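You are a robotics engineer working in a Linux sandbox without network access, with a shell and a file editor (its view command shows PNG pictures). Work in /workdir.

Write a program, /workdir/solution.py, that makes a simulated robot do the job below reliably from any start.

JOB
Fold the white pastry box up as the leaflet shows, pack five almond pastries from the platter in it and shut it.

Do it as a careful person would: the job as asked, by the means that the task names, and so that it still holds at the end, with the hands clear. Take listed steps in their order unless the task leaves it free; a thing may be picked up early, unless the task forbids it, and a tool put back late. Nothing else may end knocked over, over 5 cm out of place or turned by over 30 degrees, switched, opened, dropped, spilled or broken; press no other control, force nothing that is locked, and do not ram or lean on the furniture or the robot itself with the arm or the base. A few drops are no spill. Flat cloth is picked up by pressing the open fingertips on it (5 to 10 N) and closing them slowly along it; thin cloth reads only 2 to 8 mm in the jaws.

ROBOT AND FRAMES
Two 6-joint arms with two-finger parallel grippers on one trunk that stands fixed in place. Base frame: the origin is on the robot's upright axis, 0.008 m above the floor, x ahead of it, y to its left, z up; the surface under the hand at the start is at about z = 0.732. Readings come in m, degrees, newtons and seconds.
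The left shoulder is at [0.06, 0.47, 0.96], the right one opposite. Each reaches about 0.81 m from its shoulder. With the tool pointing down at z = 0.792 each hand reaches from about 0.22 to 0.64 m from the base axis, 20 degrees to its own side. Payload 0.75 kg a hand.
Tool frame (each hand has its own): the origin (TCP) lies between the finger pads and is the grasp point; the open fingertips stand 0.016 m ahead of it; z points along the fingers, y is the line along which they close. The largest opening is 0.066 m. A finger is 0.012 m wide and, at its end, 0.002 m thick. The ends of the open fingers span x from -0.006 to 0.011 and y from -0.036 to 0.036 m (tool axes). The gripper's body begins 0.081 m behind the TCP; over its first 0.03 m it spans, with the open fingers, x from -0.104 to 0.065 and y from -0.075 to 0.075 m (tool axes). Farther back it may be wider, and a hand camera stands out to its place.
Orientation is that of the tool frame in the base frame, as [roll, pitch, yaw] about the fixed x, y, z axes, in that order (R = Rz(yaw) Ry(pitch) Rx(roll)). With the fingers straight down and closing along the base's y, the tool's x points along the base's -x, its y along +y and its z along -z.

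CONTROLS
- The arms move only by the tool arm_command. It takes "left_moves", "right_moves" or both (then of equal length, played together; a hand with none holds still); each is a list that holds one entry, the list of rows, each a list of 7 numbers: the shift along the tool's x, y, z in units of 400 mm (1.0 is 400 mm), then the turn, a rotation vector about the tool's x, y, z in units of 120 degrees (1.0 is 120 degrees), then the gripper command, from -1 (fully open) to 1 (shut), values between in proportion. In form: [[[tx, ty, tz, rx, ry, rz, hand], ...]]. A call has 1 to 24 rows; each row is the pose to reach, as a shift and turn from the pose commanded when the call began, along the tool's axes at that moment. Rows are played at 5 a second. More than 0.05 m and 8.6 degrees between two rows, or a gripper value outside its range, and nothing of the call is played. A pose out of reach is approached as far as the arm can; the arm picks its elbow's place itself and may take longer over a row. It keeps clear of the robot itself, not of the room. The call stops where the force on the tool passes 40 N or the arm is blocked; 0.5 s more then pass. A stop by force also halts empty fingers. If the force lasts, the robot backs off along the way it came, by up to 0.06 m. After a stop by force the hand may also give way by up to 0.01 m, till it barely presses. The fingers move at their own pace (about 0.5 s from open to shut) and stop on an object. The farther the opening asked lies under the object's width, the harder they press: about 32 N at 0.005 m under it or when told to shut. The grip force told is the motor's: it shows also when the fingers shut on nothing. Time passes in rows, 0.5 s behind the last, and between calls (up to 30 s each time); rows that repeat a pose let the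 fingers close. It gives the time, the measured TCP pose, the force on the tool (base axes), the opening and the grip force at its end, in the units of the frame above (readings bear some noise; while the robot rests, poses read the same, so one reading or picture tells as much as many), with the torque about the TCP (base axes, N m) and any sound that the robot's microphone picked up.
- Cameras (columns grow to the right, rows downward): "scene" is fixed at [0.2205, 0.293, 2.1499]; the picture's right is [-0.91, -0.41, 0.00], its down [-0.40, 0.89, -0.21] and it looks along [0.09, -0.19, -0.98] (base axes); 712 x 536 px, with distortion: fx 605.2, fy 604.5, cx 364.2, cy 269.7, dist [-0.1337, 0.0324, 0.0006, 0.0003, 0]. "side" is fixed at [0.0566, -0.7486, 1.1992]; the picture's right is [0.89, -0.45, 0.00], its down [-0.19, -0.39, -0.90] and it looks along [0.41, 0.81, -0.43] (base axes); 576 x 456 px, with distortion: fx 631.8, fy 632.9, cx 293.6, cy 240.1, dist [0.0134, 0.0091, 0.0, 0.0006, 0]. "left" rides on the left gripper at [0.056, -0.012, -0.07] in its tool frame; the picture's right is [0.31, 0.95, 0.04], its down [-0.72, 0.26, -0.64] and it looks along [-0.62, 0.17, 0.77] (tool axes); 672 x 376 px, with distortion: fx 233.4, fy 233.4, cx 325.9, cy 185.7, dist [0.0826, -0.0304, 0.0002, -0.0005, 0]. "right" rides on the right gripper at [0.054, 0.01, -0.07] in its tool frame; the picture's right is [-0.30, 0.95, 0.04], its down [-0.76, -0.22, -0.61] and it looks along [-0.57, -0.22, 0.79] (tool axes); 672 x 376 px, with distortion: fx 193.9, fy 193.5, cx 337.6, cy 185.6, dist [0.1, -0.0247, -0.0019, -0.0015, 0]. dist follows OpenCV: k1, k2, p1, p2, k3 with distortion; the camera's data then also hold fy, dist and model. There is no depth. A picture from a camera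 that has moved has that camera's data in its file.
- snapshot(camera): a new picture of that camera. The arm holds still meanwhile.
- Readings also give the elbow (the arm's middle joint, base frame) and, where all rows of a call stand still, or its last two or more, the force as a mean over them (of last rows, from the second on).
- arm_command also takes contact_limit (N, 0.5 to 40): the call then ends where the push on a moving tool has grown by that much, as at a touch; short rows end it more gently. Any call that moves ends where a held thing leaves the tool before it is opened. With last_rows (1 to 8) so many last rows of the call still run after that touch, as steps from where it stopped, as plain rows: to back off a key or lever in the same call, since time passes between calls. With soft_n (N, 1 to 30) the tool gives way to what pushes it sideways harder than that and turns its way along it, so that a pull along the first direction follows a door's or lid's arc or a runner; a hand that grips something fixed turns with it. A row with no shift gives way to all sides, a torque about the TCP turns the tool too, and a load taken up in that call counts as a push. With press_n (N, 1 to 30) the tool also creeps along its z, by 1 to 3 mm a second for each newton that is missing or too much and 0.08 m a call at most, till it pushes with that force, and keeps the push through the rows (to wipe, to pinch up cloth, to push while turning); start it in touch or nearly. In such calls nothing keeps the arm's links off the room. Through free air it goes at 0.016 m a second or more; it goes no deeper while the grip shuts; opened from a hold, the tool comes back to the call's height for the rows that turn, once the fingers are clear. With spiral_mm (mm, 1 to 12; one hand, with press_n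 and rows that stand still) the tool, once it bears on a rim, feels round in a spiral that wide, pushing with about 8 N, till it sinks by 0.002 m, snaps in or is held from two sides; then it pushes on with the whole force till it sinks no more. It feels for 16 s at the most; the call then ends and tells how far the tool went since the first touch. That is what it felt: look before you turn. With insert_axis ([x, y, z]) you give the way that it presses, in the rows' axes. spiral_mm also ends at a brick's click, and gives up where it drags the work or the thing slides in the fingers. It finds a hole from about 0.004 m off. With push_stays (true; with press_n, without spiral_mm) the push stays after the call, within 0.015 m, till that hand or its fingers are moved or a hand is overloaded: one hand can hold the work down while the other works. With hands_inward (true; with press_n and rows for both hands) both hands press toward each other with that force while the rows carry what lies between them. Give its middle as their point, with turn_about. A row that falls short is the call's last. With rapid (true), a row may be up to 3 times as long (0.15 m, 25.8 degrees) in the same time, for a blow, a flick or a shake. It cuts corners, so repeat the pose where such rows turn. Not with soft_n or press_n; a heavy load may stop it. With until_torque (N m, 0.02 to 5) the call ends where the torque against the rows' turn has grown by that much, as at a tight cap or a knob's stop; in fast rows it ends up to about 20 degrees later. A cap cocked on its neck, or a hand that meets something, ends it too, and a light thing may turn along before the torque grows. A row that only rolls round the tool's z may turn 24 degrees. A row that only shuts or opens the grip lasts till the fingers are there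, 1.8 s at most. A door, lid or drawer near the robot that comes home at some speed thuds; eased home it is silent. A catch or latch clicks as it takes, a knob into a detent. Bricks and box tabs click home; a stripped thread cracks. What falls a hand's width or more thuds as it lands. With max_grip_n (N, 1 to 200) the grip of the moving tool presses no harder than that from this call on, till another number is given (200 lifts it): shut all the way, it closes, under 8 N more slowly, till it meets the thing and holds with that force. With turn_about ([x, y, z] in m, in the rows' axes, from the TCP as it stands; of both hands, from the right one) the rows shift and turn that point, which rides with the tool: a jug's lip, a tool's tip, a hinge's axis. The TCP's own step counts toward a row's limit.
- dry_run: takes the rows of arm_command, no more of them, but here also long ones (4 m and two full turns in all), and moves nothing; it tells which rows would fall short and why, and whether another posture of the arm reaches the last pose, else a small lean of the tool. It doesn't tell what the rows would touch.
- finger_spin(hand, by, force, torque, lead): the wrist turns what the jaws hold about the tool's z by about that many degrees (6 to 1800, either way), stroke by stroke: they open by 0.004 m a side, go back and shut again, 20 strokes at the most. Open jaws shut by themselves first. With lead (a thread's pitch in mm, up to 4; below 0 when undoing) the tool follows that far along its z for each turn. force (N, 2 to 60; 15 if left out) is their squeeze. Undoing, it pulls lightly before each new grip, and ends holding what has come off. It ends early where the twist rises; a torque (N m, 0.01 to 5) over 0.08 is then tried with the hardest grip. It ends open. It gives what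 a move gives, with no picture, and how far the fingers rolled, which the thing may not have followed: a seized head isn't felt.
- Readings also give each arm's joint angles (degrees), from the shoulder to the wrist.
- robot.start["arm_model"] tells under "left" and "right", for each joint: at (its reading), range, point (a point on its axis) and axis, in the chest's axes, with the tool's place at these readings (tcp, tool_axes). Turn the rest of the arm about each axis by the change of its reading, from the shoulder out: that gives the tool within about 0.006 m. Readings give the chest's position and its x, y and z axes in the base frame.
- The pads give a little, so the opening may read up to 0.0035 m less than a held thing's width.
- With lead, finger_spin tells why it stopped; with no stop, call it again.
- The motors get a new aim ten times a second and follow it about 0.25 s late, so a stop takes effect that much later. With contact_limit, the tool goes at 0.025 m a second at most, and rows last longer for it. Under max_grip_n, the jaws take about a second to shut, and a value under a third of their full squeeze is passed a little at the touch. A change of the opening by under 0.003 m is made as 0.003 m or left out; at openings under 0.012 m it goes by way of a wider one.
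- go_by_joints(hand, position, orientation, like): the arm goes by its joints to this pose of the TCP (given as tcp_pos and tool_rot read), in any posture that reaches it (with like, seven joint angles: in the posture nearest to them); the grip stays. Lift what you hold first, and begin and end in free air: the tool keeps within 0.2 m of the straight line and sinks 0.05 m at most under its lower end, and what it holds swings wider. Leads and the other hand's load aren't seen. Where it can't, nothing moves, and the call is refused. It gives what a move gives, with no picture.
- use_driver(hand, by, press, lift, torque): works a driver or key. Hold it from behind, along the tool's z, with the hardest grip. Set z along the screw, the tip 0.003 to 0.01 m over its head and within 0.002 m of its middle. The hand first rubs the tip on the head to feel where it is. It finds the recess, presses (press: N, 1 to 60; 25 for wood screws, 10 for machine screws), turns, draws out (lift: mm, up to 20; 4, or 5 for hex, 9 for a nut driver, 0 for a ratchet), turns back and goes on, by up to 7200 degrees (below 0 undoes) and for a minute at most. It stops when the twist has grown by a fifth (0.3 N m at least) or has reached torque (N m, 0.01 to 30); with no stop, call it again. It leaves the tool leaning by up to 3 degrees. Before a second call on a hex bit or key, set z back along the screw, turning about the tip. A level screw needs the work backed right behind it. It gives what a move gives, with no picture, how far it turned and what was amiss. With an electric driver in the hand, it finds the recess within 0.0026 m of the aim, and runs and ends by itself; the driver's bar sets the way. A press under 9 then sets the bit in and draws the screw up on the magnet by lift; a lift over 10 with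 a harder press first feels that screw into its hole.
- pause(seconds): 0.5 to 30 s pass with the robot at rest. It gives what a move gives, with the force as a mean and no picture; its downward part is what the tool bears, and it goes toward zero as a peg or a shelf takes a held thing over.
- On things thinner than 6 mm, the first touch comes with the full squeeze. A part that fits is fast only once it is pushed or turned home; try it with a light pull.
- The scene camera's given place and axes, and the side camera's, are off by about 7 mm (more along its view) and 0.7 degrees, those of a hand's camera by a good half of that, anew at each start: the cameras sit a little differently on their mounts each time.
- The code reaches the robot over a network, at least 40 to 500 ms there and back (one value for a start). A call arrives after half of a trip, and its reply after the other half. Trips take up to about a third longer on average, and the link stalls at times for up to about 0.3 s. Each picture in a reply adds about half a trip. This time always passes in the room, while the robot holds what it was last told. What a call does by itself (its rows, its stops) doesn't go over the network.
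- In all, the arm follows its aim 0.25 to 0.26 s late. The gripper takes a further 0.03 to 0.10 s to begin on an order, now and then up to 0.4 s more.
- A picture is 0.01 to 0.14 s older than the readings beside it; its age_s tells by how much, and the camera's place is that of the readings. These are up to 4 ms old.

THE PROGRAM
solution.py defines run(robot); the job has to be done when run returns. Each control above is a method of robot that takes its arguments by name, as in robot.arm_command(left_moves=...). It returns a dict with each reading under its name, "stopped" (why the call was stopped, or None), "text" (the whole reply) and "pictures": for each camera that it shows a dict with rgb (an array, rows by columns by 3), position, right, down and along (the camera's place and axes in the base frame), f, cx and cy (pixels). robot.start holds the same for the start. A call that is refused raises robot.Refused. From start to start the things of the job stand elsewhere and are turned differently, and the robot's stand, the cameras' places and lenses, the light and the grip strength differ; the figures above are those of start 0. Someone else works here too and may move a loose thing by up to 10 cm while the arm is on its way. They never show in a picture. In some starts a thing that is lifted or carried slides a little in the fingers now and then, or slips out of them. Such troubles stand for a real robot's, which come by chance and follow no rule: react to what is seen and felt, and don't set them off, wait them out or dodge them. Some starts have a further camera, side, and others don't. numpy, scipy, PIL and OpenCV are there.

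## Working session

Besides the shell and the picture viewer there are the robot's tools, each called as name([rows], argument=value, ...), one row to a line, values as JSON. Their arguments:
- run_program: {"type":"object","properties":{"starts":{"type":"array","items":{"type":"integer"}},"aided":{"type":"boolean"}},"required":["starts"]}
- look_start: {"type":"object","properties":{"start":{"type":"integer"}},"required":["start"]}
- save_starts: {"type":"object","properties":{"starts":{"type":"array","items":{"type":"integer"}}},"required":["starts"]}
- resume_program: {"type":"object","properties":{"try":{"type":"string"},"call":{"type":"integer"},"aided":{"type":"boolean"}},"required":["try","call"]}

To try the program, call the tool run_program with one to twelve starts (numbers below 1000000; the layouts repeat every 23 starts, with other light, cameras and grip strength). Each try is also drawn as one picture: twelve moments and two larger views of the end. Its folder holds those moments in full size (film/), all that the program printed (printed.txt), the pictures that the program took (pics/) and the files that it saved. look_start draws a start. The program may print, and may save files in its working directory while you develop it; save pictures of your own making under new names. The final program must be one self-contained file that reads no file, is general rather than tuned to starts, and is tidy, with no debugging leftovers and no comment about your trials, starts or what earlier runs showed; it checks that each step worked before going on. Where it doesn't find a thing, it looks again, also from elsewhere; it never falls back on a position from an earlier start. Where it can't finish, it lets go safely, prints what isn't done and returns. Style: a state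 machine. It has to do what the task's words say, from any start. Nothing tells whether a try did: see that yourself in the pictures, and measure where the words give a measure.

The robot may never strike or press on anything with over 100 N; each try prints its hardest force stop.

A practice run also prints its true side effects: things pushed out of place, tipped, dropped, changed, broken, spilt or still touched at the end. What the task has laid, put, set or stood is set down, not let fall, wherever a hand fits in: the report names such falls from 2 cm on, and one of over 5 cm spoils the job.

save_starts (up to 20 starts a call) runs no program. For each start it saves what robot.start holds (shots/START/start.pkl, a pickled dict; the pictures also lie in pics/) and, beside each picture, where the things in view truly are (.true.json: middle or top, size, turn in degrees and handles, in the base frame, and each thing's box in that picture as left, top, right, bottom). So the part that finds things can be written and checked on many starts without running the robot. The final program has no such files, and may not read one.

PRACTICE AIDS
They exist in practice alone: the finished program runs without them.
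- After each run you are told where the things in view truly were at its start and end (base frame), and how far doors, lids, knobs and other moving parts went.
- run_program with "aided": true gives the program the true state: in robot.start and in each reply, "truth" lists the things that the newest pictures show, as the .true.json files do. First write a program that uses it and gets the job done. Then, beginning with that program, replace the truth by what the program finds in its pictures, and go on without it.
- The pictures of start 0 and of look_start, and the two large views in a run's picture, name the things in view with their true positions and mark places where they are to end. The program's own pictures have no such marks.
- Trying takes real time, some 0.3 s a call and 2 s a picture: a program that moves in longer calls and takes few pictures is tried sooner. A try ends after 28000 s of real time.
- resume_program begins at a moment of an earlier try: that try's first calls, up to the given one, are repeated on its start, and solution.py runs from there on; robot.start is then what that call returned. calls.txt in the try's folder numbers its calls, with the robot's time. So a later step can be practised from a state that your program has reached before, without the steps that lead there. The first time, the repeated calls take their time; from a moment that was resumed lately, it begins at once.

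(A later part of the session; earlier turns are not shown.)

```bash
cd /workdir && cat src/fold.py
```

```text
SHUTTING_LINE = -0.045
BENT_LID = 42


def swung(H, degrees):
    """The motion that turns things about a crease."""
    return about(H[:3, 3], H[:3, 0], degrees)


def opening(slant, depth):
    """Finger gap round a panel that meets the closing line at `slant`, its edge `depth` up the outer finger."""
    return max(CARD, (depth * cos(slant) + CARD) / sin(slant) - 0.096 * depth)


def span(a, b, step):
    """From a (left out) to b in steps no longer than step."""
    return np.linspace(a, b, int(np.ceil(abs(b - a) / step - 1e-6)) + 1)[1:]


class Folder(Watcher):
    """The folds of the box."""

    def __init__(self, robot):
        super().__init__(robot)
        self.strokes = collections.Counter()
        self.lifts = collections.defaultdict(lambda: itertools.cycle(((-2.1, 7), (-3.0, 8), (-2.5, 10), (-1.5, 7))))

    def check_grip(self, arm, name, least=0.0008, most=0.008):
        if not least < arm.gap < most:
            raise Trouble(f"the {name} is not between the fingers")

    def lift_ear(self, name):
        """Press beside the crease with one finger and raise the ear's end with the other; a repeat differs a little."""
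        arm, H, length = self.left, self.box.crease(name), PANELS[name].length
        gap, inner, top, (start, squeeze) = length + 0.005, (-0.005, HALF), 46, next(self.lifts[name])
        H = shift(np.copysign(0.008, -PANELS[name].flat[0, 3]) * self.box.pose[:3, 0]) @ H
        frames = [straddle(H, inner, tilt, gap) for tilt in (start, top)]
        path = self.approach(Task(arm, frames, OPEN)).to(straddle(H, (-0.006, 0.012), start, OPEN), step=0.02)
        path.to(straddle(H, (-0.006, HALF + 0.001), start, OPEN), step=0.004)
        path.to(straddle(H, (-0.006, HALF), start, OPEN), push=-2 * UP).to().to(frames[0], gap).to()
        self.play(path.to(push=-13 * UP).to(gap=gap - 0.012).to(rows=5), max_grip_n=squeeze); self.note('caught', arm)
        self.check_grip(arm, name, length - 0.005, OPEN)
        inset, path = arm.gap + 0.001 - length, Path(arm)
        for tilt in span(start, top, 3.5):
            inner = (-inset - 0.004 * tilt / top, HALF)
            path.to(straddle(H, inner, tilt, arm.gap), push=-14 * UP - 4 * H[:3, 1])
        self.play(path)
        self.note('lifted', arm)
        path = Path(arm)
        for tilt in span(top, 24, 6):
            path.to(straddle(H, inner, tilt, arm.gap), push=-8 * UP)
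        self.play(path.to(straddle(H, inner, 24, OPEN), OPEN, push=0, rows=2), max_grip_n=FULL_GRIP)
        self.withdraw(arm)
        self.box.angles[name] = 20

    def raise_by_ear(self, side, top=54):
        """Take the raised back ear across its width and turn the side up with it."""
        arm, H, width = self.left, self.box.crease(side + " side"), 0.0454
        along = apply(inv(H) @ self.box.panel(side + " back ear"), (0, 0.029, 0))[0]
        F = straddle(H, (0.0023, HALF), -1, width, along)
        path = self.approach(Task(arm, [F, swung(H, top) @ F], OPEN, 20))
        path.to(shift(0.012 * UP) @ F, step=0.02).to(shift(0.003 * UP) @ F, rows=2)
        path.to(gap=width + 0.002, rows=2).to(F, width - 0.015, push=-3 * UP, rows=3).to(rows=3)
        self.play(path, max_grip_n=22)
        self.check_grip(arm, side + " back ear", 0.037, 0.05)
        path = Path(arm)
        for tilt in span(0, top, 3.5):
            path.to(swung(H, tilt) @ F, push=-8 * UP)
        self.play(path.to(rows=8))
        self.note('top', arm)
        path = Path(arm)
        for tilt in span(top, top - 22, 6):
            path.to(swung(H, tilt) @ F, push=-3 * UP)
        self.play(path, max_grip_n=FULL_GRIP)
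        self.withdraw(arm, 0.06)
        self.box.angles[side + " side"] = 25

    def turn_up(self, name, goal, first, room=0.0, along=0.0, hold=3.0, steepest=50):
        """One stroke: close the fingers round a panel's edge, the tool tilted by `first`, and bend it toward goal.

        `room` is how far the crease floats over the table; it is brought down as the fingers close.
        """
        arm, H, angle, length = self.left, self.box.crease(name), self.box.angles[name], PANELS[name].length
        first = max(first, angle - 90)
        depth = min(0.036, (length - 0.004) * sin(angle - first), (length * sin(angle) + room - 0.002) / cos(first))
        shut = 90 if depth > 0.029 else 58

        def width(slant):
            return opening(slant, depth)

        def holding(tilt, slant):
            a = tilt + slant
            edge = length * vec(cos(a), sin(a)) + HALF * vec(sin(a), -cos(a))
            return straddle(H, edge + depth * vec(sin(tilt), -cos(tilt)), tilt, -width(slant), along)

        slant, last = angle - first, min(steepest, goal - shut + 3)
        start, wide = holding(first, slant), min(OPEN, width(slant) + 0.018)
        frames = [start, holding(first, shut), holding(last, shut), holding(last, 90)]
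        path = self.approach(Task(arm, frames, wide, 10, 0.05))
        path.to(start @ shift(0, 0.002, -0.004), step=0.015).to().to(start, width(slant), rows=3)
        path.to(push=-7 * UP)
        for s in span(slant, shut, 3.5):
            path.to(holding(first, s), max(0, width(s) - 0.010))
        self.play(path.to(gap=0, rows=2)); self.note('shut', arm)
        self.check_grip(arm, name, most=0.03)
        slant = min(np.arange(slant, 91), key=lambda s: abs(width(s) - arm.gap - 0.001) - s * 1e-7)
        path = Path(arm).to(holding(first, slant), step=0.004)
        for tilt in span(first, last, 3.5):
            path.to(holding(tilt, slant))
        self.play(path); self.note(f'top {slant:.0f}', arm)
        self.take(self.robot.pause(seconds=hold))
        path = Path(arm)
        for tilt in span(last, max(-10, 0.58 * (last + slant) - slant), 6):
            path.to(holding(tilt, slant), push=-2 * UP)
        self.play(path)
        self.withdraw(arm, min(OPEN, arm.gap + 0.022), by=0.05)
        self.box.angles[name] = 0.57 * (last + slant)

    def twist_ear(self, name, goal=158, hold=10):
        """The right hand pins the flat front flap; the left pinches an ear of a standing side and swings it in."""
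        arm, H, angle = self.left, self.box.bent({PANELS[name].parent: 89}).crease(name), self.box.angles[name]
        up = np.copysign(1, H[2, 0])
        F = H @ frame(tool_axes((-up, 0, 0), UP), (0.004 * up, 0.034, 0))
        pin = self.pin(0.05 if name == "near front ear" else -0.05, -0.175)
        pinning = Task(self.right, [pin], 0.05, (30, 40, 50), 0.04)
        twisting = Task(arm, [swung(H, a) @ F for a in (angle, max(angle, 65), goal)], 0.025, 20, 0.04, partner=pinning)
        self.make_room(pinning, twisting)
        self.press(pinning, 15)
        self.play(self.approach(twisting, alone=False).to(twisting.frames[1], step=0.015).to(gap=0, rows=3).to())
        self.check_grip(arm, name)
        path = Path(arm).to(push=-5 * UP)
        for a in span(angle, goal, 7):
            path.to(swung(H, a) @ F)
        self.play(path); self.note('twisted', arm, self.right)
        self.take(self.robot.pause(seconds=hold))
        path = Path(arm)
        for a in span(goal, 0.55 * goal, 7):
            path.to(swung(H, a) @ F)
        self.play(path)
        self.withdraw(arm, 0.022, by=0.04)
        self.withdraw(self.right)
        self.box.angles[name] = 0.53 * goal

    def drag(self, task, side, pose):
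        """Move the box to this pose, by a side wall or else by its floor."""
        self.drags += 1
        self.tow(task, side, pose) if side else self.slide(task)
        self.box.pose = pose

    def slide(self, task):
        self.press(task, 10)
        path = Path(task.arm)
        for A, B in zip(task.frames[1:], task.frames[2:]):
            path.to(push=6 * unit(B[:3, 3] - A[:3, 3] - 1e-4 * UP) - 10 * UP).to(B, step=0.008)
        self.play(path.to()); self.note('dragged', self.left)
        self.withdraw(task.arm, by=0.07)

    def lean(self, side):
        """The shift from the top of an upright side wall to where it stands when left alone."""
        return shift(0.041 * cos(self.box.angles[side]) * self.box.crease(side)[:3, 1])

    def take_side(self, task, side):
        """Pinch a side wall and hold it upright."""
        over, hold = task.frames[:2]
        path = self.approach(task, alone=False).to(self.lean(side) @ over).to(self.lean(side) @ hold, step=0.015)
        self.play(path.to(hold, 0, rows=4).to())
        self.check_grip(task.arm, side)

    def leave_side(self, arm, side):
        self.play(Path(arm).to(self.lean(side) @ arm.aim, 0.026, push=0, rows=3))
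        self.withdraw(arm)

    def tow(self, task, side, pose):
        self.take_side(task, side)
        path = Path(task.arm)
        for F in task.frames[1:]:
            path.to(shift(0.007 * UP) @ F, step=0.01, degrees=2.5, rows=2)
        self.play(path.to(task.frames[-1], rows=2)); self.note('towed', task.arm)
        self.box.pose = pose
        self.leave_side(task.arm, side)

    def turn_round(self, side):
        """Tow a box whose lid lies to the right half a turn round; its flat parts may pass under the robot's deck."""
        here, hold = self.box.pose, next(hold for hold, name in self.handles() if name == side)
        rim, feet = self.box.rim(), apply(here, 1.3 * PANELS["floor"].outline)
        parts = ((rim, self.things + [self.TRUNK]), (rim[rim[:, 2] > self.table + 0.012], self.BODY))

        def moves(sense, x):
            yaws = np.linspace(0, (15 + 100 * x[-1] - yaw_of(here)) % (360 * sense), 16)
            shifts = [np.interp(range(16), (0, 5, 10, 15), stops) for stops in x[:-1].reshape(2, 4)]
            return [shift(a, b, 0) @ about(here[:3, 3], UP, yaw) for a, b, yaw in zip(*shifts, yaws)]

        def towing(way):
            return Task(self.left, [hold] + [move @ hold for move in way], 0.03, 20, 0.05, False)

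        def spare(move):
            room = min(clearance(specks(apply(move, points)), blocks) for points, blocks in parts)
            return room - 0.05 * np.sum(~self.backdrop.bears(apply(move, feet)[:, :2]))

        options = []
        for sense in (-1, 1):
            least, best = np.inf, np.zeros(9)
            for scale in np.geomspace(0.06, 0.006, 400):
                x = np.clip(self.random.normal(best, scale), -0.2, 0.2)
                way = moves(sense, x)
                cost = sum(max(0, 1 - spare(move) / 0.06) ** 3 for move in way) + x @ x
                if cost < least:
                    cost += max(0, 0.6 - self.choose(towing(way), least=0)[1])
                    least, best = (cost, x) if cost < least else (least, best)
            options.append((least, moves(sense, best)))
        _, way = min(options, key=lambda option: option[0])
        P('turning', [round(o[0], 2) for o in options], [I([*mm((M @ here)[:2, 3]), yaw_of(M @ here)]) for M in way[::5]], I([1000 * spare(M) for M in way]))
        if min(map(spare, way)) < 0.003:
            raise Stuck("there is no room to turn the box round")
        self.drag(towing(way), side, way[-1] @ here)

    def raise_front(self):
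        """The left hand lifts the box by its near side, the right gets under the front flap and stands it up."""
        left, right, box = self.left, self.right, self.box
        hold = box.bent({"near side": 90}).astride("near side", 0.015)
        lifted = swung(box.panel("flap") @ shift(0, PANELS["flap"].length, 0), -5) @ hold
        H = box.crease("front")

        def pushing(out, height):
            return straddle(H, (out, height), 0, 0, 0.07) @ frame(turn(UP, 90))

        arc = [pushing(0.103 * cos(a) - 0.010, 0.103 * sin(a) - 0.038) for a in (28, 36, 44, 52, 60)]
        arc += [pushing(0.064 * cos(a) + 0.004, 0.064 * sin(a) - 0.003) for a in (66, 74, 82, 90, 95)]
        before, under = pushing(0.12, 0.006), pushing(0.096, 0.004)
        lifting = Task(left, [hold, lifted], 0.03, 30)
        raising = Task(right, [before, under, *arc], 0, (-25, 25, -35, 35, -45, 45), 0.04, partner=lifting)
        self.make_room(lifting, raising)
        self.take_side(lifting, "near side")
        self.play(self.approach(raising, alone=False).to(before, step=0.015), Path(left).to(lifted, step=0.008))
        self.play(Path(right).to(under, step=0.008)); self.note('under', left, right)
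        if np.linalg.norm((right.tips - under)[:2, 3]) > 0.008:
            raise Trouble("the fingers did not get under the front flap")
        self.play(Path(left).to(hold, rows=8), Path(right).to(arc[0], rows=8), max_grip_n=9)
        self.play(Path(left).to().to(push=-8 * UP), max_grip_n=FULL_GRIP); self.note('down', left, right)
        path = Path(right)
        for F in arc[1:]:
            path.to(F, step=0.006)
        self.play(path); self.note('up', left, right)
        self.take(self.robot.pause(seconds=8))
        path = Path(right)
        for a in span(90, 48, 5):
            path.to(pushing(0.064 * cos(a) + 0.004 + 0.02 * max(0, 1 - (a - 48) / 21), 0.064 * sin(a) - 0.003))
        self.play(path)
        self.play(Path(right).to(pushing(0.12, 0.08), step=0.02))
        self.leave_side(left, "near side")
        box.angles["front"] = 50

    def front_point(self, front, rim, inner, inset=0.0):
        """In the front crease's (y, z): a point on the inner wall's outside, with the creases so bent."""
        box = self.box.bent({"front": front, "rim": rim, "inner": inner})
        return apply(inv(box.crease("front")) @ box.panel("inner"), (0, 0.0476 - inset, -HALF))[1:]

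    def pin(self, u, v):
        """Both fingertips on the flat card, side by side across the box."""
        return self.box.pose @ frame(tool_axes(-UP, vec(1, 0, 0)), (u, v, HALF))

    def press(self, task, force):
        F = task.frames[1]
        path = self.approach(task, alone=False).to(shift(0.006 * UP) @ F, step=0.02)
        self.play(path.to(F, push=-force * UP, rows=3).to())

    def crease_front(self):
        """Pinch the front flap just under its two creases and lean it over, so that the lower one keeps a bend."""
        arm, H, angles = self.left, self.box.crease("front"), self.box.angles

        def tip(front, reach=0.044):
            return reach * vec(cos(front), sin(front)) + HALF * vec(-sin(front), cos(front))

        def holding(front, tilt, reach=0.046):
            return straddle(H, tip(front, reach), tilt, CARD, 0.025)

        front, (y, z) = angles["front"], self.front_point(*(angles[name] for name in SPRUNG)) - tip(angles["front"])
        first = np.clip(np.degrees(np.arctan2(z, y)) - 75, -40, 0)
        spread, start = max(0, y * cos(first) + z * sin(first)), holding(front, first, 0.044)
        wide = start @ shift(0, spread / 2, 0)
        task = Task(arm, [wide, holding(27, first), holding(27, 45)], min(OPEN, spread + 0.02), 20, -0.07 * wide[:3, 2])
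        self.play(self.approach(task).to(wide, step=0.015).to().to(start, 0, -2 * UP, rows=5).to()); self.note('pinched', arm)
        self.check_grip(arm, "front flap", most=0.012)
        path = Path(arm).to(holding(min(front, 27), first + 10), push=-11 * UP, rows=7)
< truncated lines 287-407 >
..., pose)]
        path = Path(self.right).to(self.on_front(min(tilts)), push=-9 * UP, degrees=4)
        self.box.pose = pose
        self.play(path.to(self.on_front(min(tilts)), step=0.008, degrees=3).to(self.on_front(tilts[1]), degrees=4).to())

    def round_edge(self, name, tilt, slant, depth=0.031):
        """Fingers round the edge of a wing or the flap, which meets the closing line at `slant`."""
        H, a = self.box.crease(name), tilt + slant
        edge = PANELS[name].length * vec(cos(a), sin(a)) + HALF * vec(sin(a), -cos(a))
        return straddle(H, edge + depth * vec(sin(tilt), -cos(tilt)), tilt, -opening(slant, depth), PANELS[name].middle)

    def plan_aloft(self, name, goal):
        H, angle = self.box.crease(name), self.box.angles[name]
        wide = straddle(H, (0.002, 0.006), angle - 30, OPEN, PANELS[name].middle)
        frames = [self.round_edge(name, *grip) for grip in ((angle - 50, 50), (angle - 50, 90), (goal - 87, 90))]
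        return Task(self.left, [wide, *frames], OPEN, 40, 0.045 * H[:3, 2])

    def held(self):
        """The box's pose as the right hand means it; a tipped box sags a little from there."""
        return self.right.aim @ inv(self.on_front(-5)) @ self.box.pose if self.box.tipped else self.box.pose

    def present(self, flat, tips, *tasks):
        """Carry the box near the pose `flat`, tipped by an angle within `tips`, to where these tasks are easy."""
        def place(x, y, yaw, tip):
            return shift(x / 1000, y / 1000, 0) @ flat @ about(FOOT, UP, yaw / 3) @ about(FOOT, (1, 0, 0), tip / 2)

        def moving(poses):
            return self.holding_front(*(pose @ sag for pose in (self.box.pose, *poses))).as_held()

        sag, yaw = inv(self.box.pose) @ self.held(), yaw_of(flat)
        hold = self.held() @ inv(self.box.pose) @ self.on_front(-5 if tips[0] else 6)
        ease, way = self.best_place([Task(self.right, [hold], 0.01, 0, 0, False).as_held(), *tasks], moving, place,
                                    (-100, -120, -75 - 3 * yaw, 2 * tips[0]), (100, 100, 120 - 3 * yaw, 2 * tips[1]))
        if ease < -0.1:
            raise Stuck("there is no room to fold the lid")
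        for pose in way:
            self.carry(pose @ sag)
        P('present', round(ease, 1), len(way), I(mm(way[-1][:3, 3])), I(rotvec(way[-1][:3, :3])))

    def fold_lid(self, strokes):
        """The right hand tips the box so that its lid floats; the left makes these (panel, goal, hold) strokes."""
        flat = self.box.pose
        tipped = [flat @ about(FOOT, UP, yaw - yaw_of(flat)) @ about(FOOT, (1, 0, 0), 15) for yaw in (-5, 38)]
        self.make_room(self.holding_front(flat, *tipped))
        self.take_front(*tipped)
        try:
            for name, goal, hold in strokes:
                for _ in range(3):
                    self.lookout(self.left)
                    self.present(flat, (11, 30), self.plan_aloft(name, goal))
                    self.see(self.left); self.note('tipped', self.right)
                    self.check_grip(self.right, "front wall", 0.005, 0.014)
                    if self.choose(self.plan_aloft(name, goal))[1] > -0.1:
                        break
                self.fold_aloft(name, goal, hold)
        finally:
            self.put_flat(flat)

    def put_flat(self, flat):
        """Set the tipped box down near where it stood, and let it go."""
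        self.let_go(self.left)
        self.box.pose = self.held()
        with contextlib.suppress(Trouble):
            self.lookout(self.left)
            self.present(flat, (0, 0))
        if self.box.tipped:
            self.carry(flat)
        self.withdraw(self.right, 0.03)

    def fold_aloft(self, name, goal, hold):
        """Close the fingers round a panel of the floating lid and turn it over its crease."""
        arm, task, first, last = self.left, self.plan_aloft(name, goal), self.box.angles[name] - 50, goal - 87
        path = self.approach(task, alone=False).to(task.frames[1], step=0.012)
        path.to(task.frames[2], opening(50, 0.031), rows=5)
        for slant in span(50, 90, 3.5):
            path.to(self.round_edge(name, first, slant), max(0, opening(slant, 0.031) - 0.010))
        self.play(path.to(gap=0, rows=2)); self.note('shut', arm, self.right)
        self.check_grip(arm, name, most=0.02)
        path = Path(arm)
        for tilt in span(first, last, 4.5):
            path.to(self.round_edge(name, tilt, 90))
        self.play(path); self.note('top', arm, self.right)
        self.take(self.robot.pause(seconds=hold))
        path = Path(arm)
        for tilt in span(last, 0.58 * goal - 90, 6):
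            path.to(self.round_edge(name, tilt, 90))
        self.play(path.to(gap=0.03, rows=3).to().to(path.end[0] @ shift(0, 0, -0.055), step=0.015))
        self.box.angles[name] = 0.55 * goal

    def behind_lid(self, back, lid, reach=0.153, off=0.0):
        """Fingertips on the lid's outside, `reach` from its crease, with the back wall and the lid so bent."""
        point = apply(self.box.bent({"back": back, "lid": lid}).panel("lid"), (0, reach, -HALF - off))
        lean = np.interp(back + lid, (85, 170), (50, 40))
        axes = self.box.pose[:3, :3] @ turn((1, 0, 0), -lean) @ tool_axes(-UP, vec(1, 0, 0))
        return frame(axes, point) @ shift(TIP_CORNER * np.interp(back + lid + lean, (170, 190), (1, -1)), 0, 0)

    def plan_raising(self, start=21):
        """The tasks of pinning the floor, of lifting the lid by a wing, and of standing it up from `start` on."""
        arm, box, options = self.left, self.box, []
        H = box.crease("back")
        for wing in ("near wing", "far wing"):
            F = box.astride(wing, 0.013, apply(inv(box.crease(wing)) @ box.panel("lid"), (0, 0.075, 0))[0])
            F = about(F[:3, 3], H[:3, 0], -33) @ F
            options.append(Task(arm, [F, swung(H, 70 - box.angles["back"]) @ F], 0.03, 0, -0.055 * F[:3, 2]))
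        lifting = max(options, key=lambda task: self.choose(task)[0])
        arc = [self.behind_lid(a, 6, off=0.020 * np.tan(np.radians(max(0, 49 - a)))) for a in span(start - 17, 88, 4)]
        arc += [self.behind_lid(90, a) for a in (10, 14, 18, 22)]
        pinning = Task(self.right, [self.pin(0, 0)], 0.04, (30,), 0.06)
        return pinning, lifting, Task(arm, arc, 0.04, 0, -0.04 * arc[0][:3, 2])

    def lift_lid(self):
        """The right hand pins the floor and the left lifts the lid by a wing."""
        arm, H, (pinning, lifting, _) = self.left, self.box.crease("back"), self.plan_raising()
        start = self.box.angles["back"]
        self.press(pinning, 15)
        F, path = lifting.frames[1], self.approach(lifting, alone=False)
        self.play(path.to(F, step=0.015).to(gap=0, rows=3).to())
        self.check_grip(arm, "wing")
        path = Path(arm)
        for a in [*span(start, 70, 4), *[70] * 10, *span(70, 32, 4)]:
            path.to(swung(H, a - start) @ F)
        self.play(path); self.note('lifted', arm)
        self.withdraw(arm, 0.025, by=0.05)
        self.withdraw(self.right, by=0.08)
        self.box.angles.update(back=21, lid=4)

    def stand_lid(self):
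        """The right hand pins the floor; the left gets behind the lifted lid and stands it up."""
        arm, (pinning, _, standing) = self.left, self.plan_raising(self.box.angles["back"])
        self.press(pinning, 15)
        path = self.approach(standing, alone=False)
        for F in standing.frames[1:]:
            path.to(F, step=0.012)
        self.play(path.to()); self.note('up', arm)
        self.take(self.robot.pause(seconds=10))
        path = Path(arm)
        for a in span(100, 48, 5):
            path.to(self.behind_lid(a, 6))
        self.play(path.to(path.end[0] @ shift(0, 0, -0.05), step=0.02))
        self.withdraw(self.right, by=0.08)
        self.box.angles.update(back=42, lid=8)

    def before_front(self, v, height):
        """Fingertips side by side, coming from in front of the box."""
        axes = turn((1, 0, 0), 45) @ tool_axes(-UP, vec(1, 0, 0))
        return self.box.pose @ frame(axes, (SHUTTING_LINE, v, height)) @ shift(-TIP_CORNER, 0, 0)

    def press_over(self, name, goal=156, hold=10):
        """Take a standing side or wing by its edge and carry that over inward; this splays the ears of a side."""
        arm, H, angle = self.left, self.box.crease(name), min(self.box.angles[name], 84)
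        along, reach = PANELS[name].middle, PANELS[name].length - 0.007

        def holding(a):
            return straddle(H, reach * vec(cos(a), sin(a)), np.interp(a, (50, 90, 145), (-15, 0, 46)), 0, along)

        path = self.approach(Task(arm, [holding(a) for a in (angle, 110, goal)], 0.03, 20, 0.04))
        self.play(path.to(holding(angle), step=0.015).to().to(gap=0, rows=3).to(rows=4), max_grip_n=12)
        self.check_grip(arm, name)
        path = Path(arm).to(push=-8 * UP)
        for a in span(angle, goal, 5):
            path.to(holding(a), push=-np.interp(a, (90, 130), (8, 14)) * UP)
        self.play(path.to()); self.note('over', arm)
        for force in (18, 22, 26):
            if arm.tips[2, 3] > arm.aim[2, 3] + 0.0015:
                self.play(Path(arm).to(push=-force * UP, rows=2).to()); self.note('more', arm)
        self.take(self.robot.pause(seconds=hold))
        path = Path(arm)
        for a in span(goal, 0.59 * goal, 6):
            path.to(holding(a), push=-np.interp(a, (100, 160), (2, 12)) * UP)
        self.play(path, max_grip_n=FULL_GRIP)
        self.withdraw(arm, 0.025, by=0.04)
        self.box.angles[name] = 0.59 * goal
        self.box.angles.update({ear: -37 for ear, panel in PANELS.items() if panel.parent == name})
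        self.strokes[name] += 1

    def on_corner(self, lid, flap, reach=0.025):
        """One fingertip on the lid and the other on its flap, `reach` from the crease: the frame and the gap."""
        box = self.box.bent({"back": 88, "lid": lid + 2, "flap": flap})
        low = apply(box.panel("flap"), (SHUTTING_LINE, reach, -HALF))
        across = apply(box.panel("lid"), (SHUTTING_LINE, 0.15, -HALF)) - low
        return frame(tool_axes(np.cross(across, box.pose[:3, 0]), across), low + across / 2), np.linalg.norm(across)

    def plan_shutting(self, back=42, lid=8):
        """The tasks of stopping the box at its front, of swinging the lid over, and of tucking the flap in.

        A lid that is bent already is swung by the back wall.
        """
        stop, ahead = self.before_front(-0.095, 0.04), self.box.pose[:3, 1]
        flap = np.clip(self.box.angles["flap"], 35, 62)
        arc = [self.behind_lid(a, lid, np.interp(a, (45, 90), (0.15, 0.08))) for a in span(back - 12, 90, 4)]
        arc += [self.behind_lid(90, a, np.interp(a, (10, 58), (0.08, 0.06))) for a in span(lid, 58, 3)]
        arc = [shift(SHUTTING_LINE * self.box.pose[:3, 0]) @ F for F in arc]
        backing = frame(arc[-1][:3, :3], apply(self.box.pose, (SHUTTING_LINE, 0.0945, 0.038))) @ shift(TIP_CORNER, 0, 0)
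        if lid > BENT_LID:
            arc = [shift(off * ahead - min(0.016, off / 2) * UP) @ backing for off in np.linspace(0.06, 0, 13)]
        taken, gap = self.on_corner(66, flap)
        coming = [frame(taken[:3, :3], self.on_corner(a, flap)[0][:3, 3])
                  for a in span(36 if lid > BENT_LID else 48, 66, 3)]
        swinging = Task(self.left, [*arc, backing], 0.04, 0, -0.04 * arc[0][:3, 2], False)
        return (Task(self.right, [stop], 0.04, 0, -0.03 * stop[:3, 2]), swinging,
                Task(self.right, [*coming, self.on_corner(78, 103)[0]], gap, 40, 0.012, False, swinging))

    def shut_lid(self):
        """The left hand swings the lid over and backs the box; the right tucks the flap in and presses the lid home."""
        left, right, angles, ahead = self.left, self.right, self.box.angles, self.box.pose[:3, 1]
        stopping, swinging, tucking = self.plan_shutting(angles["back"], angles["lid"])
        (_, *arc, backing), (_, *coming, _), bent = swinging.frames, tucking.frames, angles["lid"] > BENT_LID
        self.make_room(stopping, swinging, tucking)
        self.play(self.approach(stopping, alone=False).to(stopping.frames[1], step=0.01))
        self.play(self.approach(swinging, alone=False).through(arc, step=0.012).to()); self.note('half', left, right)
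        if left.tips[2, 3] > left.aim[2, 3] + 0.01:
            self.play(Path(left).through(arc[::-1], step=0.012))
            raise Trouble("the lid has caught on a side wall")
        angles.update(back=90, lid=angles["lid"] if bent else 58)
        self.play(Path(right).to(self.before_front(-0.14, 0.07), step=0.02))
        self.play(self.approach(tucking, alone=False).through(coming).to(push=-3 * UP)); self.note('taken', left, right)
        if not bent:
            path = Path(left).to(shift(0.012 * UP + 0.02 * ahead) @ arc[-1], step=0.012)
            path.to(shift(0.025 * (UP + ahead)) @ backing, step=0.015)
            self.play(path.to(shift(0.012 * ahead) @ backing, step=0.012).to(backing, step=0.004).to()); self.note('backed', left, right)
        if any(self.tuck_flap(extra) for extra in (0, 3, 6)):
            self.take(self.robot.pause(seconds=10))
        self.play(Path(left).to(shift(0.03 * ahead) @ backing, step=0.01))
        self.withdraw(left, by=0.08); self.note('left off')
        self.withdraw(right, by=0.09)
        self.take(self.robot.pause(seconds=5))
        angles.update(SHUT)

    def on_lid(self, lid):
        """One fingertip on the lid near its flap, the other in the air before the box."""
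        point = apply(inv(self.box.pose) @ self.box.bent({"back": 90, "lid": lid}).panel("lid"), (0, 0.155, -HALF))
        return straddle(self.box.pose, point[1:], 14, -0.05, SHUTTING_LINE)

    def tuck_flap(self, extra):
        """Bend the flap in while the lid sinks, and let it go behind the front wall; tells whether the lid goes home.

        The flap is pushed `extra` newtons harder, and harder still while the hand falls short.
        """
        left, right, ahead = self.left, self.right, self.box.pose[:3, 1]
        for lid, bend, force in ((66, 62, 0), (68, 80, 4), (70, 95, 7), (73, 102, 9), (76, 102, 9), (79, 100, 8)):
            while True:
                push = force * (1 + extra / 9) * ahead - 3 * UP
                self.play(Path(right).to(*self.on_corner(lid, bend), push, rows=5).to(),
                          Path(left).to(push=-0.7 * force * ahead, rows=5))
                self.note(f'tuck {lid} {bend}', right)
                if lid != 73 or extra >= 9 or (right.tips - right.aim)[:3, 3] @ ahead > 0.0005:
                    break
                extra += 3
        self.play(Path(right).to(self.on_lid(82), 0.05, -3 * UP, rows=6), Path(left).to(push=0, rows=5)); self.note('off', right)
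        for lid, short in ((86, 0.01), (90, 0.003)):
            self.play(Path(right).to(self.on_lid(lid), rows=4).to()); self.note('down', left, right)
            if right.tips[2, 3] > right.aim[2, 3] + short:
                return False
        return True
```

```bash
cd /workdir && sed -n 268,410p src/fold.py
```

```text
    def crease_front(self):
        """Pinch the front flap just under its two creases and lean it over, so that the lower one keeps a bend."""
        arm, H, angles = self.left, self.box.crease("front"), self.box.angles

        def tip(front, reach=0.044):
            return reach * vec(cos(front), sin(front)) + HALF * vec(-sin(front), cos(front))

        def holding(front, tilt, reach=0.046):
            return straddle(H, tip(front, reach), tilt, CARD, 0.025)

        front, (y, z) = angles["front"], self.front_point(*(angles[name] for name in SPRUNG)) - tip(angles["front"])
        first = np.clip(np.degrees(np.arctan2(z, y)) - 75, -40, 0)
        spread, start = max(0, y * cos(first) + z * sin(first)), holding(front, first, 0.044)
        wide = start @ shift(0, spread / 2, 0)
        task = Task(arm, [wide, holding(27, first), holding(27, 45)], min(OPEN, spread + 0.02), 20, -0.07 * wide[:3, 2])
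        self.play(self.approach(task).to(wide, step=0.015).to().to(start, 0, -2 * UP, rows=5).to()); self.note('pinched', arm)
        self.check_grip(arm, "front flap", most=0.012)
        path = Path(arm).to(holding(min(front, 27), first + 10), push=-11 * UP, rows=7)
        self.play(path.to(holding(27, 45), degrees=3.8)); self.note('creased', arm)
        self.take(self.robot.pause(seconds=10))
        self.play(Path(arm).to(holding(36, 12), push=0, degrees=4))
        self.withdraw(arm, 0.03, by=0.07)
        angles.update(front=36, rim=52, inner=12)

    def rolling(self, front, total):
        """One fingertip near the inner wall's edge, the other finger outside the front wall: the frame and the gap."""
        rim = np.interp(total - front, (0, 64, 108, 160, 180), (0, 52, 88, 88, 72))
        tip = self.front_point(front, rim, total - front - rim, 0.008)
        y, z = 0.037 * vec(cos(front), sin(front)) + (HALF, 0) - tip
        tilt = np.clip(np.degrees(np.arctan2(z, y)), -42, 6)
        gap = y / cos(tilt) if tilt > -42 else 0.05
        return straddle(self.box.crease("front"), tip, tilt, gap), gap

    def lock_front(self):
        """The left hand pins the box; the right stands the front up, rolls the inner wall over and squeezes it home."""
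        arm, angles, inward = self.right, self.box.angles, self.box.pose[:3, 1]
        front, hook = angles["front"], angles["rim"] + angles["inner"]
        totals = np.maximum.accumulate(np.minimum(185, (front + hook, 78 + hook, 88 + hook, 165)))
        stages = np.c_[(front, max(front, 60), 85, 86), totals]
        frames = [self.rolling(*stage)[0] for stage in [*stages, (90, 195), (90, 230), (90, 270)]]
        before = shift(-0.018 * inward) @ frames[0]
        path = self.reach_front([before, *frames], 0.03)
        path.to(before, self.rolling(*stages[0])[1], step=0.012).to(frames[0], step=0.008)
        for a, b in zip(stages, stages[1:]):
            for stage in np.linspace(a, b, int(np.abs(b - a).max() / 4) + 3)[1:]:
                path.to(*self.rolling(*stage), np.interp(stage[0], (60, 85), (0, 4)) * inward)
        self.play(path); self.note('stood', arm)
        latched = self.roll_over(totals[-1]) and self.latch()
        self.leave_front()
        angles.update(LOCKED if latched else SPRUNG)

    def squeeze_front(self):
        """Work the inner wall home where it hangs in its place but has not clicked."""
        astride = self.on_front(0, 0.011, 0.024)
        self.play(self.reach_front([astride], 0.06).to(astride, step=0.012))
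        self.strokes["inner"] += 1
        self.latch()
        self.leave_front()

    def reach_front(self, frames, above):
        """Pin the floor with the left hand, and bring the right one over these frames at the front wall."""
        pinning = Task(self.left, [self.pin(0, 0.045)], 0.04, (-35,), 0.06)
        task = Task(self.right, [*frames, self.on_front(10)], 0.05, 30, above, partner=pinning)
        self.make_room(pinning, task)
        self.press(pinning, 14)
        return self.approach(task, alone=False)

    def leave_front(self):
        arm = self.right
        free = shift(-0.003 * self.box.pose[:3, 1]) @ self.on_front(0, arm.tips[2, 3] - self.table + 0.004, OPEN)
        self.play(Path(arm).to(push=-2 * UP).to(free, OPEN, push=0, rows=7).to()); self.note('released', arm)
        self.withdraw(arm, by=0.08)
        self.withdraw(self.left, by=0.08)

    def roll_over(self, total):
        """Press and then squeeze the inner wall round as it gives way, with the front wall held upright."""
        arm, H, force, backing, stalls = self.right, self.box.crease("front"), 9, 5, 0
        while total < 244 and stalls < 4:
            F, gap = self.rolling(np.interp(total, (172, 184, 216, 236), (86, 90, 87.5, 88.5)), total + 8)
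            squeeze = force * max(0, sin(total - 180)) / 1500
            push = -backing * H[:3, 1] - force * max(0.3, cos(total - 180)) * UP
            relief = 0.7 if np.linalg.norm(self.left.force) > 27 else 1
            self.play(Path(arm).to(F, max(0, gap - squeeze), push, rows=3).to(),
                      Path(self.left).to(push=relief * self.left.aim_push))
            inner, outer = apply(inv(H) @ arm.tips, [(0, -arm.gap / 2, 0), (0, arm.gap / 2, 0)])
            y, z = inner[1:] - (-0.006, 0.0495)
            if np.hypot(y, z) < 0.048 or z > -0.02:
                now = np.degrees(np.arctan2(z, y)) % 360 + 2
            else:
                now = 180 + np.degrees(np.arccos(np.clip(-y / 0.048, -1, 1)))
            behind = outer[1] - apply(inv(H) @ F, (0, gap / 2, 0))[1]
            self.note(f'{force} {backing:.0f} N {now:.0f}', arm, self.left)
            stalls += force == 24
            force = min(24, force + 3) if now < total + 4 else max(9, force - 5)
            strain = max(0, np.linalg.norm(arm.force) - 28)
            total, backing = max(now, total + 1), np.clip(backing + 900 * behind - strain, 0, 16)
        return total >= 244

    def latch(self):
        """Squeeze the double wall and rock the fingers, which works the tabs over the floor and into their slots."""
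        arm, outward = self.right, -self.box.pose[:3, 1]
        for height in (0.011, 0.011, 0.006, 0.006, 0.006):
            if height < 0.01 and arm.gap > 0.0098 and arm.tips[2, 3] > self.box.pose[2, 3] + 0.008:
                self.play(Path(arm).to(self.on_front(4, height, 0.028), 0.028, push=-8 * UP, rows=4).to(rows=3)); self.note('low', arm)
            path = Path(arm).to(self.on_front(10, height), 0, -2 * UP, rows=4).to()
            self.play(path.to(self.on_front(-5, height), push=7 * outward, rows=6).to(rows=2)); self.note('squeezed', arm)
            self.play(Path(arm).to(self.on_front(10, height - 0.002), push=-18 * UP, rows=7).to(rows=4)); self.note('home', arm)
            if "click" in self.heard:
                break
        return "click" in self.heard or arm.gap < 0.0102

    def on_front(self, tilt, height=0.007, gap=0.0097):
        """Fingers astride the double front wall, the outer one on its outside."""
        return straddle(self.box.crease("front"), (HALF, height), tilt, -gap)

    def seat_front(self):
        """Press on top of the front wall so that its tabs go right into their slots."""
        F = self.pin(0, -0.0868) @ shift(0, 0, -0.051)
        task = Task(self.left, [F], 0.06, 20, 0.03)
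        self.make_room(task)
        self.press(task, 10); self.note('top', self.left)
        self.play(Path(self.left).to(push=-18 * UP, rows=2).to(rows=3).to(push=-26 * UP, rows=2).to(rows=6)); self.note('top', self.left)
        self.withdraw(self.left, by=0.04)

    def holding_front(self, *poses):
        """The task of holding the front wall while the box goes through these poses."""
        frames = [pose @ inv(self.box.pose) @ self.on_front(-5 if pose[2, 1] > 0.05 else 6) for pose in poses]
        return Task(self.right, frames, 0.03, (20, -20), 0.06 * (poses[0][2, 1] < 0.05), False)

    def take_front(self, *poses):
        """Grip the double front wall with the right hand, so that it can bring the box to these poses."""
        path = self.approach(self.holding_front(self.box.pose, *poses), alone=False)
        path.to(shift(0.055 * UP) @ self.on_front(0)).to().to(self.on_front(0), step=0.012)
        self.play(path.to(push=-3 * UP).to(gap=0, rows=3).to().to(push=-10 * UP)); self.note('pinch', self.right)
        self.check_grip(self.right, "front wall", 0.005, 0.014)

    def carry(self, pose):
        """With the front wall in the right hand, slide the box and tip it on its front edge."""
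        tilts = [-5 if T[2, 1] > 0.05 else 6 for T in (self.box.pose, pose)]
        path = Path(self.right).to(self.on_front(min(tilts)), push=-9 * UP, degrees=4)
        self.box.pose = pose
        self.play(path.to(self.on_front(min(tilts)), step=0.008, degrees=3).to(self.on_front(tilts[1]), degrees=4).to())
```

View /tmp/m.png

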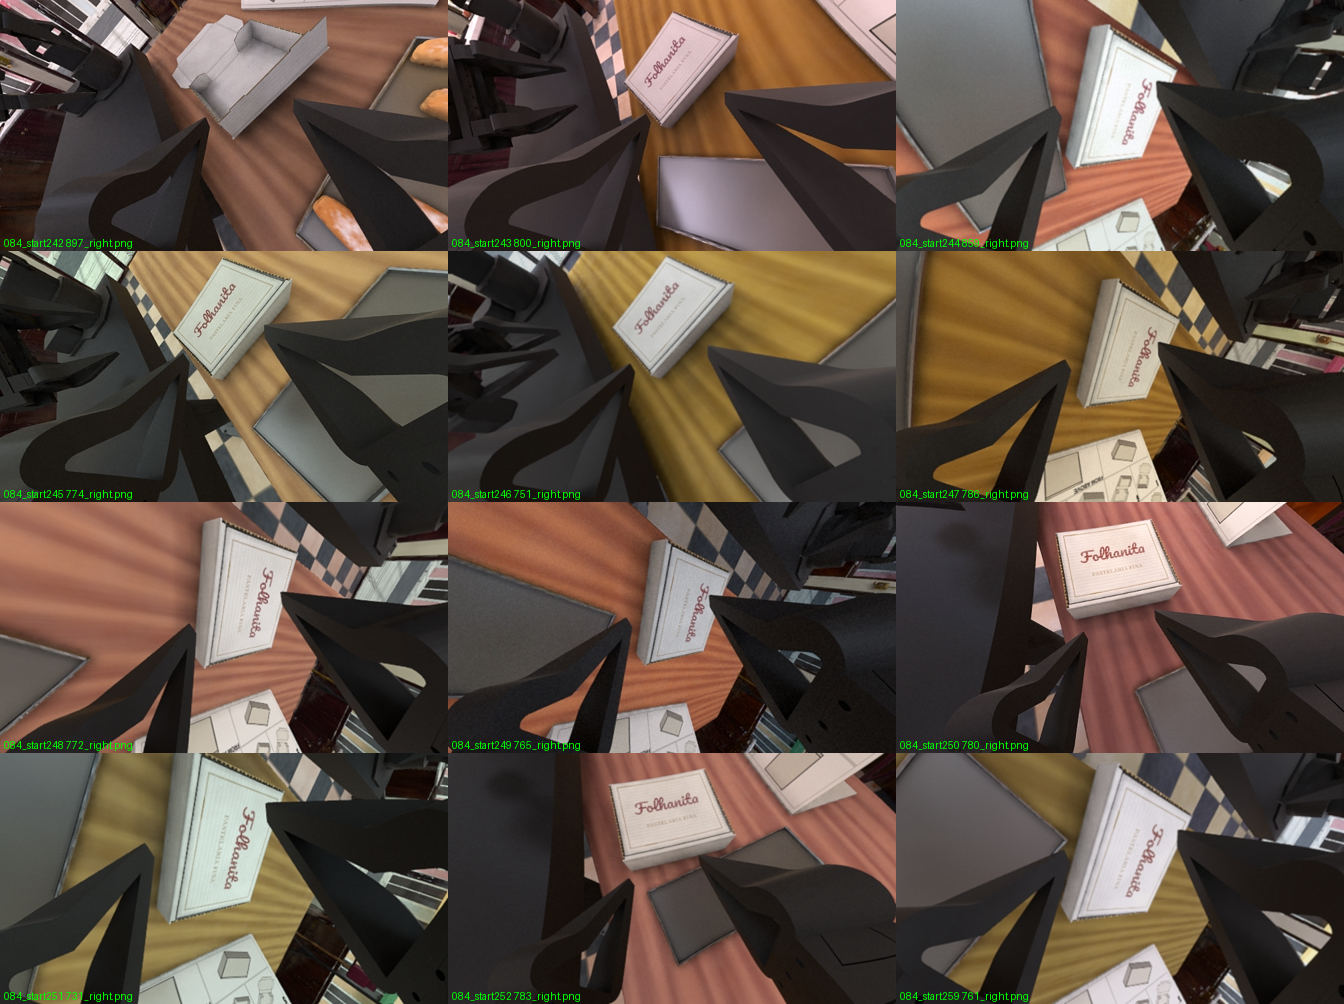

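```bash
cd /workdir && cat src/job.py
```

```text
class State(enum.Enum):
    """The steps of the job, each with the number of turns that it may take."""

    SURVEY = ("finding the flat box", 4)
    SIDES = ("folding the sides up", 45)
    EARS = ("folding the ears in", 24)
    FRONT = ("raising the front wall", 10)
    CREASE = ("bending the inner wall", 10)
    LOCK = ("locking the inner wall", 24)
    WINGS = ("folding the wings and the flap", 20)
    LID = ("raising the lid", 16)
    PACK = ("packing the pastries", 24)
    SHUT = ("shutting the box", 14)
    DONE = ("", 1)


class Job(Packer):
    """The state machine. In each turn, a state does the next thing that the box is seen to lack, or hands on."""

    def __init__(self, robot):
        super().__init__(robot)
        self.state, self.turns, self.presses = State.SURVEY, collections.Counter(), 0

    def run(self):
        try:
            while self.state is not State.DONE and self.turns[self.state] < self.state.value[1] and self.turn():
                self.turns[self.state] += 1
        finally:
            self.let_go(self.right, self.left)
            self.attempt(self.park, *self.arms)
            if self.state is not State.DONE:
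                print("Not done:", ", ".join(state.value[0] for state in list(State)[list(State).index(self.state):-1]))

    def turn(self):
        """One turn of the present state, and a look at what came of it; tells whether the job can go on."""
        drags = self.drags
        following = self.attempt(getattr(self, "on_" + self.state.name.lower() + "_state"))
        self.drags *= self.drags > drags
        self.state = following or self.state
        if following or self.state is State.SURVEY:
            return True
        return any(self.attempt(look) for look in (self.watch, self.search, self.search))

    def attempt(self, action, *arguments):
        """The result of the action, or None if the box had to be moved first, or a move or a fit went wrong."""
        try:
            return action(*arguments)
        except Cramped as cramped:
            self.attempt(self.drag, *cramped.args)
        except (Trouble, self.robot.Refused, ValueError, IndexError, cv2.error) as trouble:
            print(f"While {self.state.value[0]}: {trouble}")
            self.let_go(self.right, self.left)

    def on_survey_state(self):
        self.calibrate()
        return State.SIDES

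    def on_sides_state(self):
        def stands(wall):
            return self.strokes[wall] and angles[wall] >= (80 if self.strokes[wall] < 2 else 74)

        angles = self.box.angles
        sides = [side for side in ("near", "far") if not stands(side + " side")]
        if self.box.reversed and len(sides) < 2:
            return self.turn_round(max(self.box.standing_sides, key=angles.get))
        for side in sorted(sides, key=lambda side: angles[side + " side"] + angles[side + " back ear"] < 10):
            wall, ear = side + " side", side + " back ear"
            try:
                if angles[wall] > 60:
                    return self.press_over(wall)
                if angles[wall] > 12:
                    return self.turn_up(wall, 139, 0 if angles[wall] < 45 else -12)
                return self.raise_by_ear(side) if angles[ear] > 10 else self.lift_ear(ear)
            except Stuck:
                continue
        if min(angles["near side"], angles["far side"]) < 74:
            raise Stuck("there is no room for the hand")
        return State.EARS

    def on_ears_state(self):
        for name in ("far back ear", "near back ear", "near front ear", "far front ear"):
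            if self.box.angles[name] < 74:
                return self.twist_ear(name)
        return State.FRONT

    def on_front_state(self):
        return self.raise_front() if self.box.angles["front"] < 30 else State.CREASE

    def on_crease_state(self):
        return self.crease_front() if self.box.angles["rim"] + self.box.angles["inner"] < 42 else State.LOCK

    def on_lock_state(self):
        if not self.box.locked:
            self.heard, self.presses = "", 0
            return self.lock_front()
        if "click" not in self.heard and self.strokes["inner"] < 2:
            return self.squeeze_front()
        if self.presses >= (1 if self.heard.count("click") >= 2 else 3):
            return State.WINGS
        self.seat_front()
        self.presses += 1

    def on_wings_state(self):
        angles = self.box.angles
        folds = (("far wing", 45, 140, 3), ("near wing", 45, 140, 3), ("flap", 40, 98, 1))
        strokes = [(name, goal, hold) for name, least, goal, hold in folds if angles[name] < least]
        if strokes:
            return self.fold_lid(strokes)
        for name in ("near wing", "far wing"):
            if self.strokes[name] < (3 if angles[name] < 87 else 1):
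                return self.press_over(name)
        return State.LID

    def on_lid_state(self):
        if self.box.angles["back"] > 34:
            return State.PACK
        if self.box.angles["back"] > 12:
            return self.stand_lid()
        raising, shutting = self.plan_raising(), self.plan_shutting()
        for tasks in ([*self.plan_packing(), *raising, *shutting], [*raising, *shutting], raising):
            try:
                self.make_room(*tasks)
            except Stuck:
                continue
            return self.lift_lid()
        raise Stuck("there is no room for the hands")

    def on_pack_state(self):
        self.find_pastries()
        full = sum(map(self.packed, self.pastries)) == PASTRIES
        if full and not self.pulled.any():
            return State.SHUT
        if not full:
            with contextlib.suppress(Stuck):
                self.make_room(*self.plan_packing())
        platter = self.things.pop()
        try:
            self.move_platter(-self.pulled) if full else self.pack_one()
        finally:
            self.things.append(platter)

    def on_shut_state(self):
        return self.shut_lid() if self.box.angles["back"] + self.box.angles["lid"] < 172 else State.DONE


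def run(robot):
    Job(robot).run()
```

```bash
cd /workdir && ls runs/084_start242 runs/084_start242/film; wc -l runs/084_start242/calls.txt; grep -n "pause" runs/084_start242/calls.txt | tail -20; ls runs/084_start242/pics | grep png | tr '\n' ' ' | tail -c 3500; cat tools/pics.py
```

```text
runs/084_start242:
calls.txt
film
film.png
pics
printed.txt
solution.py

runs/084_start242/film:
00_0s.png
01_189s.png
02_551s.png
03_752s.png
04_1021s.png
05_1214s.png
06_1359s.png
07_1452s.png
08_1590s.png
09_1684s.png
10_1788s.png
11_1839s.png
865 runs/084_start242/calls.txt
52:52 73.4 s pause
55:55 76.7 s pause
58:58 81.0 s pause
61:61 84.3 s pause
64:64 87.5 s pause
67:67 91.0 s pause
70:70 94.4 s pause
73:73 97.7 s pause
76:76 101.7 s pause
79:79 105.2 s pause
134:134 231.0 s pause
149:149 271.6 s pause
205:205 393.9 s pause
220:220 436.7 s pause
235:235 480.6 s pause
263:263 547.9 s pause
281:281 595.6 s pause
298:298 643.3 s pause
317:317 692.9 s pause
334:334 738.9 s pause
000_left.png 000_right.png 000_scene.png 000_side.png 005_scene.png 010_left.png 014_left.png 017_left.png 021_left.png 025_left.png 028_left.png 032_left.png 035_left.png 039_left.png 043_left.png 046_left.png 050_left.png 058_right.png 061_right.png 065_right.png 068_right.png 072_right.png 075_right.png 079_right.png 082_right.png 086_right.png 089_right.png 093_right.png 096_right.png 100_scene.png 104_scene.png 114_scene.png 115_left.png 116_right.png 118_scene.png 127_scene.png 128_left.png 129_right.png 131_scene.png 138_scene.png 139_left.png 140_right.png 142_scene.png 150_scene.png 151_left.png 152_right.png 155_scene.png 164_scene.png 165_left.png 166_right.png 168_scene.png 181_scene.png 182_left.png 183_right.png 185_scene.png 194_scene.png 195_left.png 196_right.png 198_scene.png 204_scene.png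 205_left.png 206_right.png 208_scene.png 216_scene.png 217_left.png 218_right.png 220_scene.png 227_scene.png 228_left.png 229_right.png 231_scene.png 240_scene.png 241_left.png 242_right.png 244_scene.png 256_scene.png 257_left.png 258_right.png 260_scene.png 274_scene.png 275_left.png 276_right.png 278_scene.png 285_scene.png 286_left.png 287_right.png 289_scene.png 303_scene.png 304_left.png 305_right.png 307_scene.png 322_scene.png 323_left.png 324_right.png 326_scene.png 340_scene.png 341_left.png 342_right.png 344_scene.png 361_scene.png 362_left.png 363_right.png 367_scene.png 377_scene.png 378_left.png 379_right.png 381_scene.png 389_scene.png 390_left.png 391_right.png 394_scene.png 413_scene.png 414_left.png 415_right.png 418_scene.png 437_scene.png 438_left.png 439_right.png 442_scene.png 461_scene.png 462_left.png 463_right.png 466_scene.png 485_scene.png 486_left.png 487_right.png 490_scene.png 509_scene.png 510_left.png 511_right.png 514_scene.png 533_scene.png 534_left.png 535_right.png 538_scene.png 556_scene.png 557_left.png 558_right.png 561_scene.png 580_scene.png 581_left.png 582_right.png 585_scene.png 603_scene.png 604_left.png 605_right.png 608_scene.png 626_scene.png 627_left.png 628_right.png 631_scene.png 649_scene.png 650_left.png 651_right.png 654_scene.png 672_scene.png 673_left.png 674_right.png 677_scene.png 695_scene.png 696_left.png 697_right.png 699_scene.png 717_scene.png 718_left.png 719_right.png 721_scene.png 739_scene.png 740_left.png 741_right.png 743_scene.png 760_scene.png 761_left.png 762_right.png 764_scene.png 782_scene.png 783_left.png 784_right.png 786_scene.png 805_scene.png 806_left.png 807_right.png 809_scene.png 827_scene.png 828_left.png 829_right.png 831_scene.png 850_scene.png 851_left.png 852_right.png 854_scene.png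 873_scene.png 874_left.png 875_right.png 877_scene.png 895_scene.png 896_left.png 897_right.png """pics.py RUN_K CALL,CALL,.. [scale] [per row]: raw pictures (scene cropped) -> /tmp/m.png"""
exec(open('/workdir/tools/data.py').read())
L=load(sys.argv[1].replace('_','_start')); s=float(sys.argv[3]) if len(sys.argv)>3 else .7; n=int(sys.argv[4]) if len(sys.argv)>4 else 3; ims=[]
for c in map(int,sys.argv[2].split(',')):
    f=L['file'][c]; im=cv2.imread(f)
    if 'scene' in f:
        j=json.load(open(f[:-4]+'.json')); j['rgb']=im; m=View(j).pixels(vec([.42,.05,.74]))[0].astype(int); o=np.maximum(0,m-(240,188)); im=im[o[1]:o[1]+376,o[0]:o[0]+480].copy()
    cv2.putText(im,str(c),(5,22),0,0.8,(0,255,0),2); ims.append(cv2.resize(im,None,fx=s,fy=s,interpolation=cv2.INTER_AREA))
grid([ims[k:k+n] for k in range(0,len(ims),n)])
```

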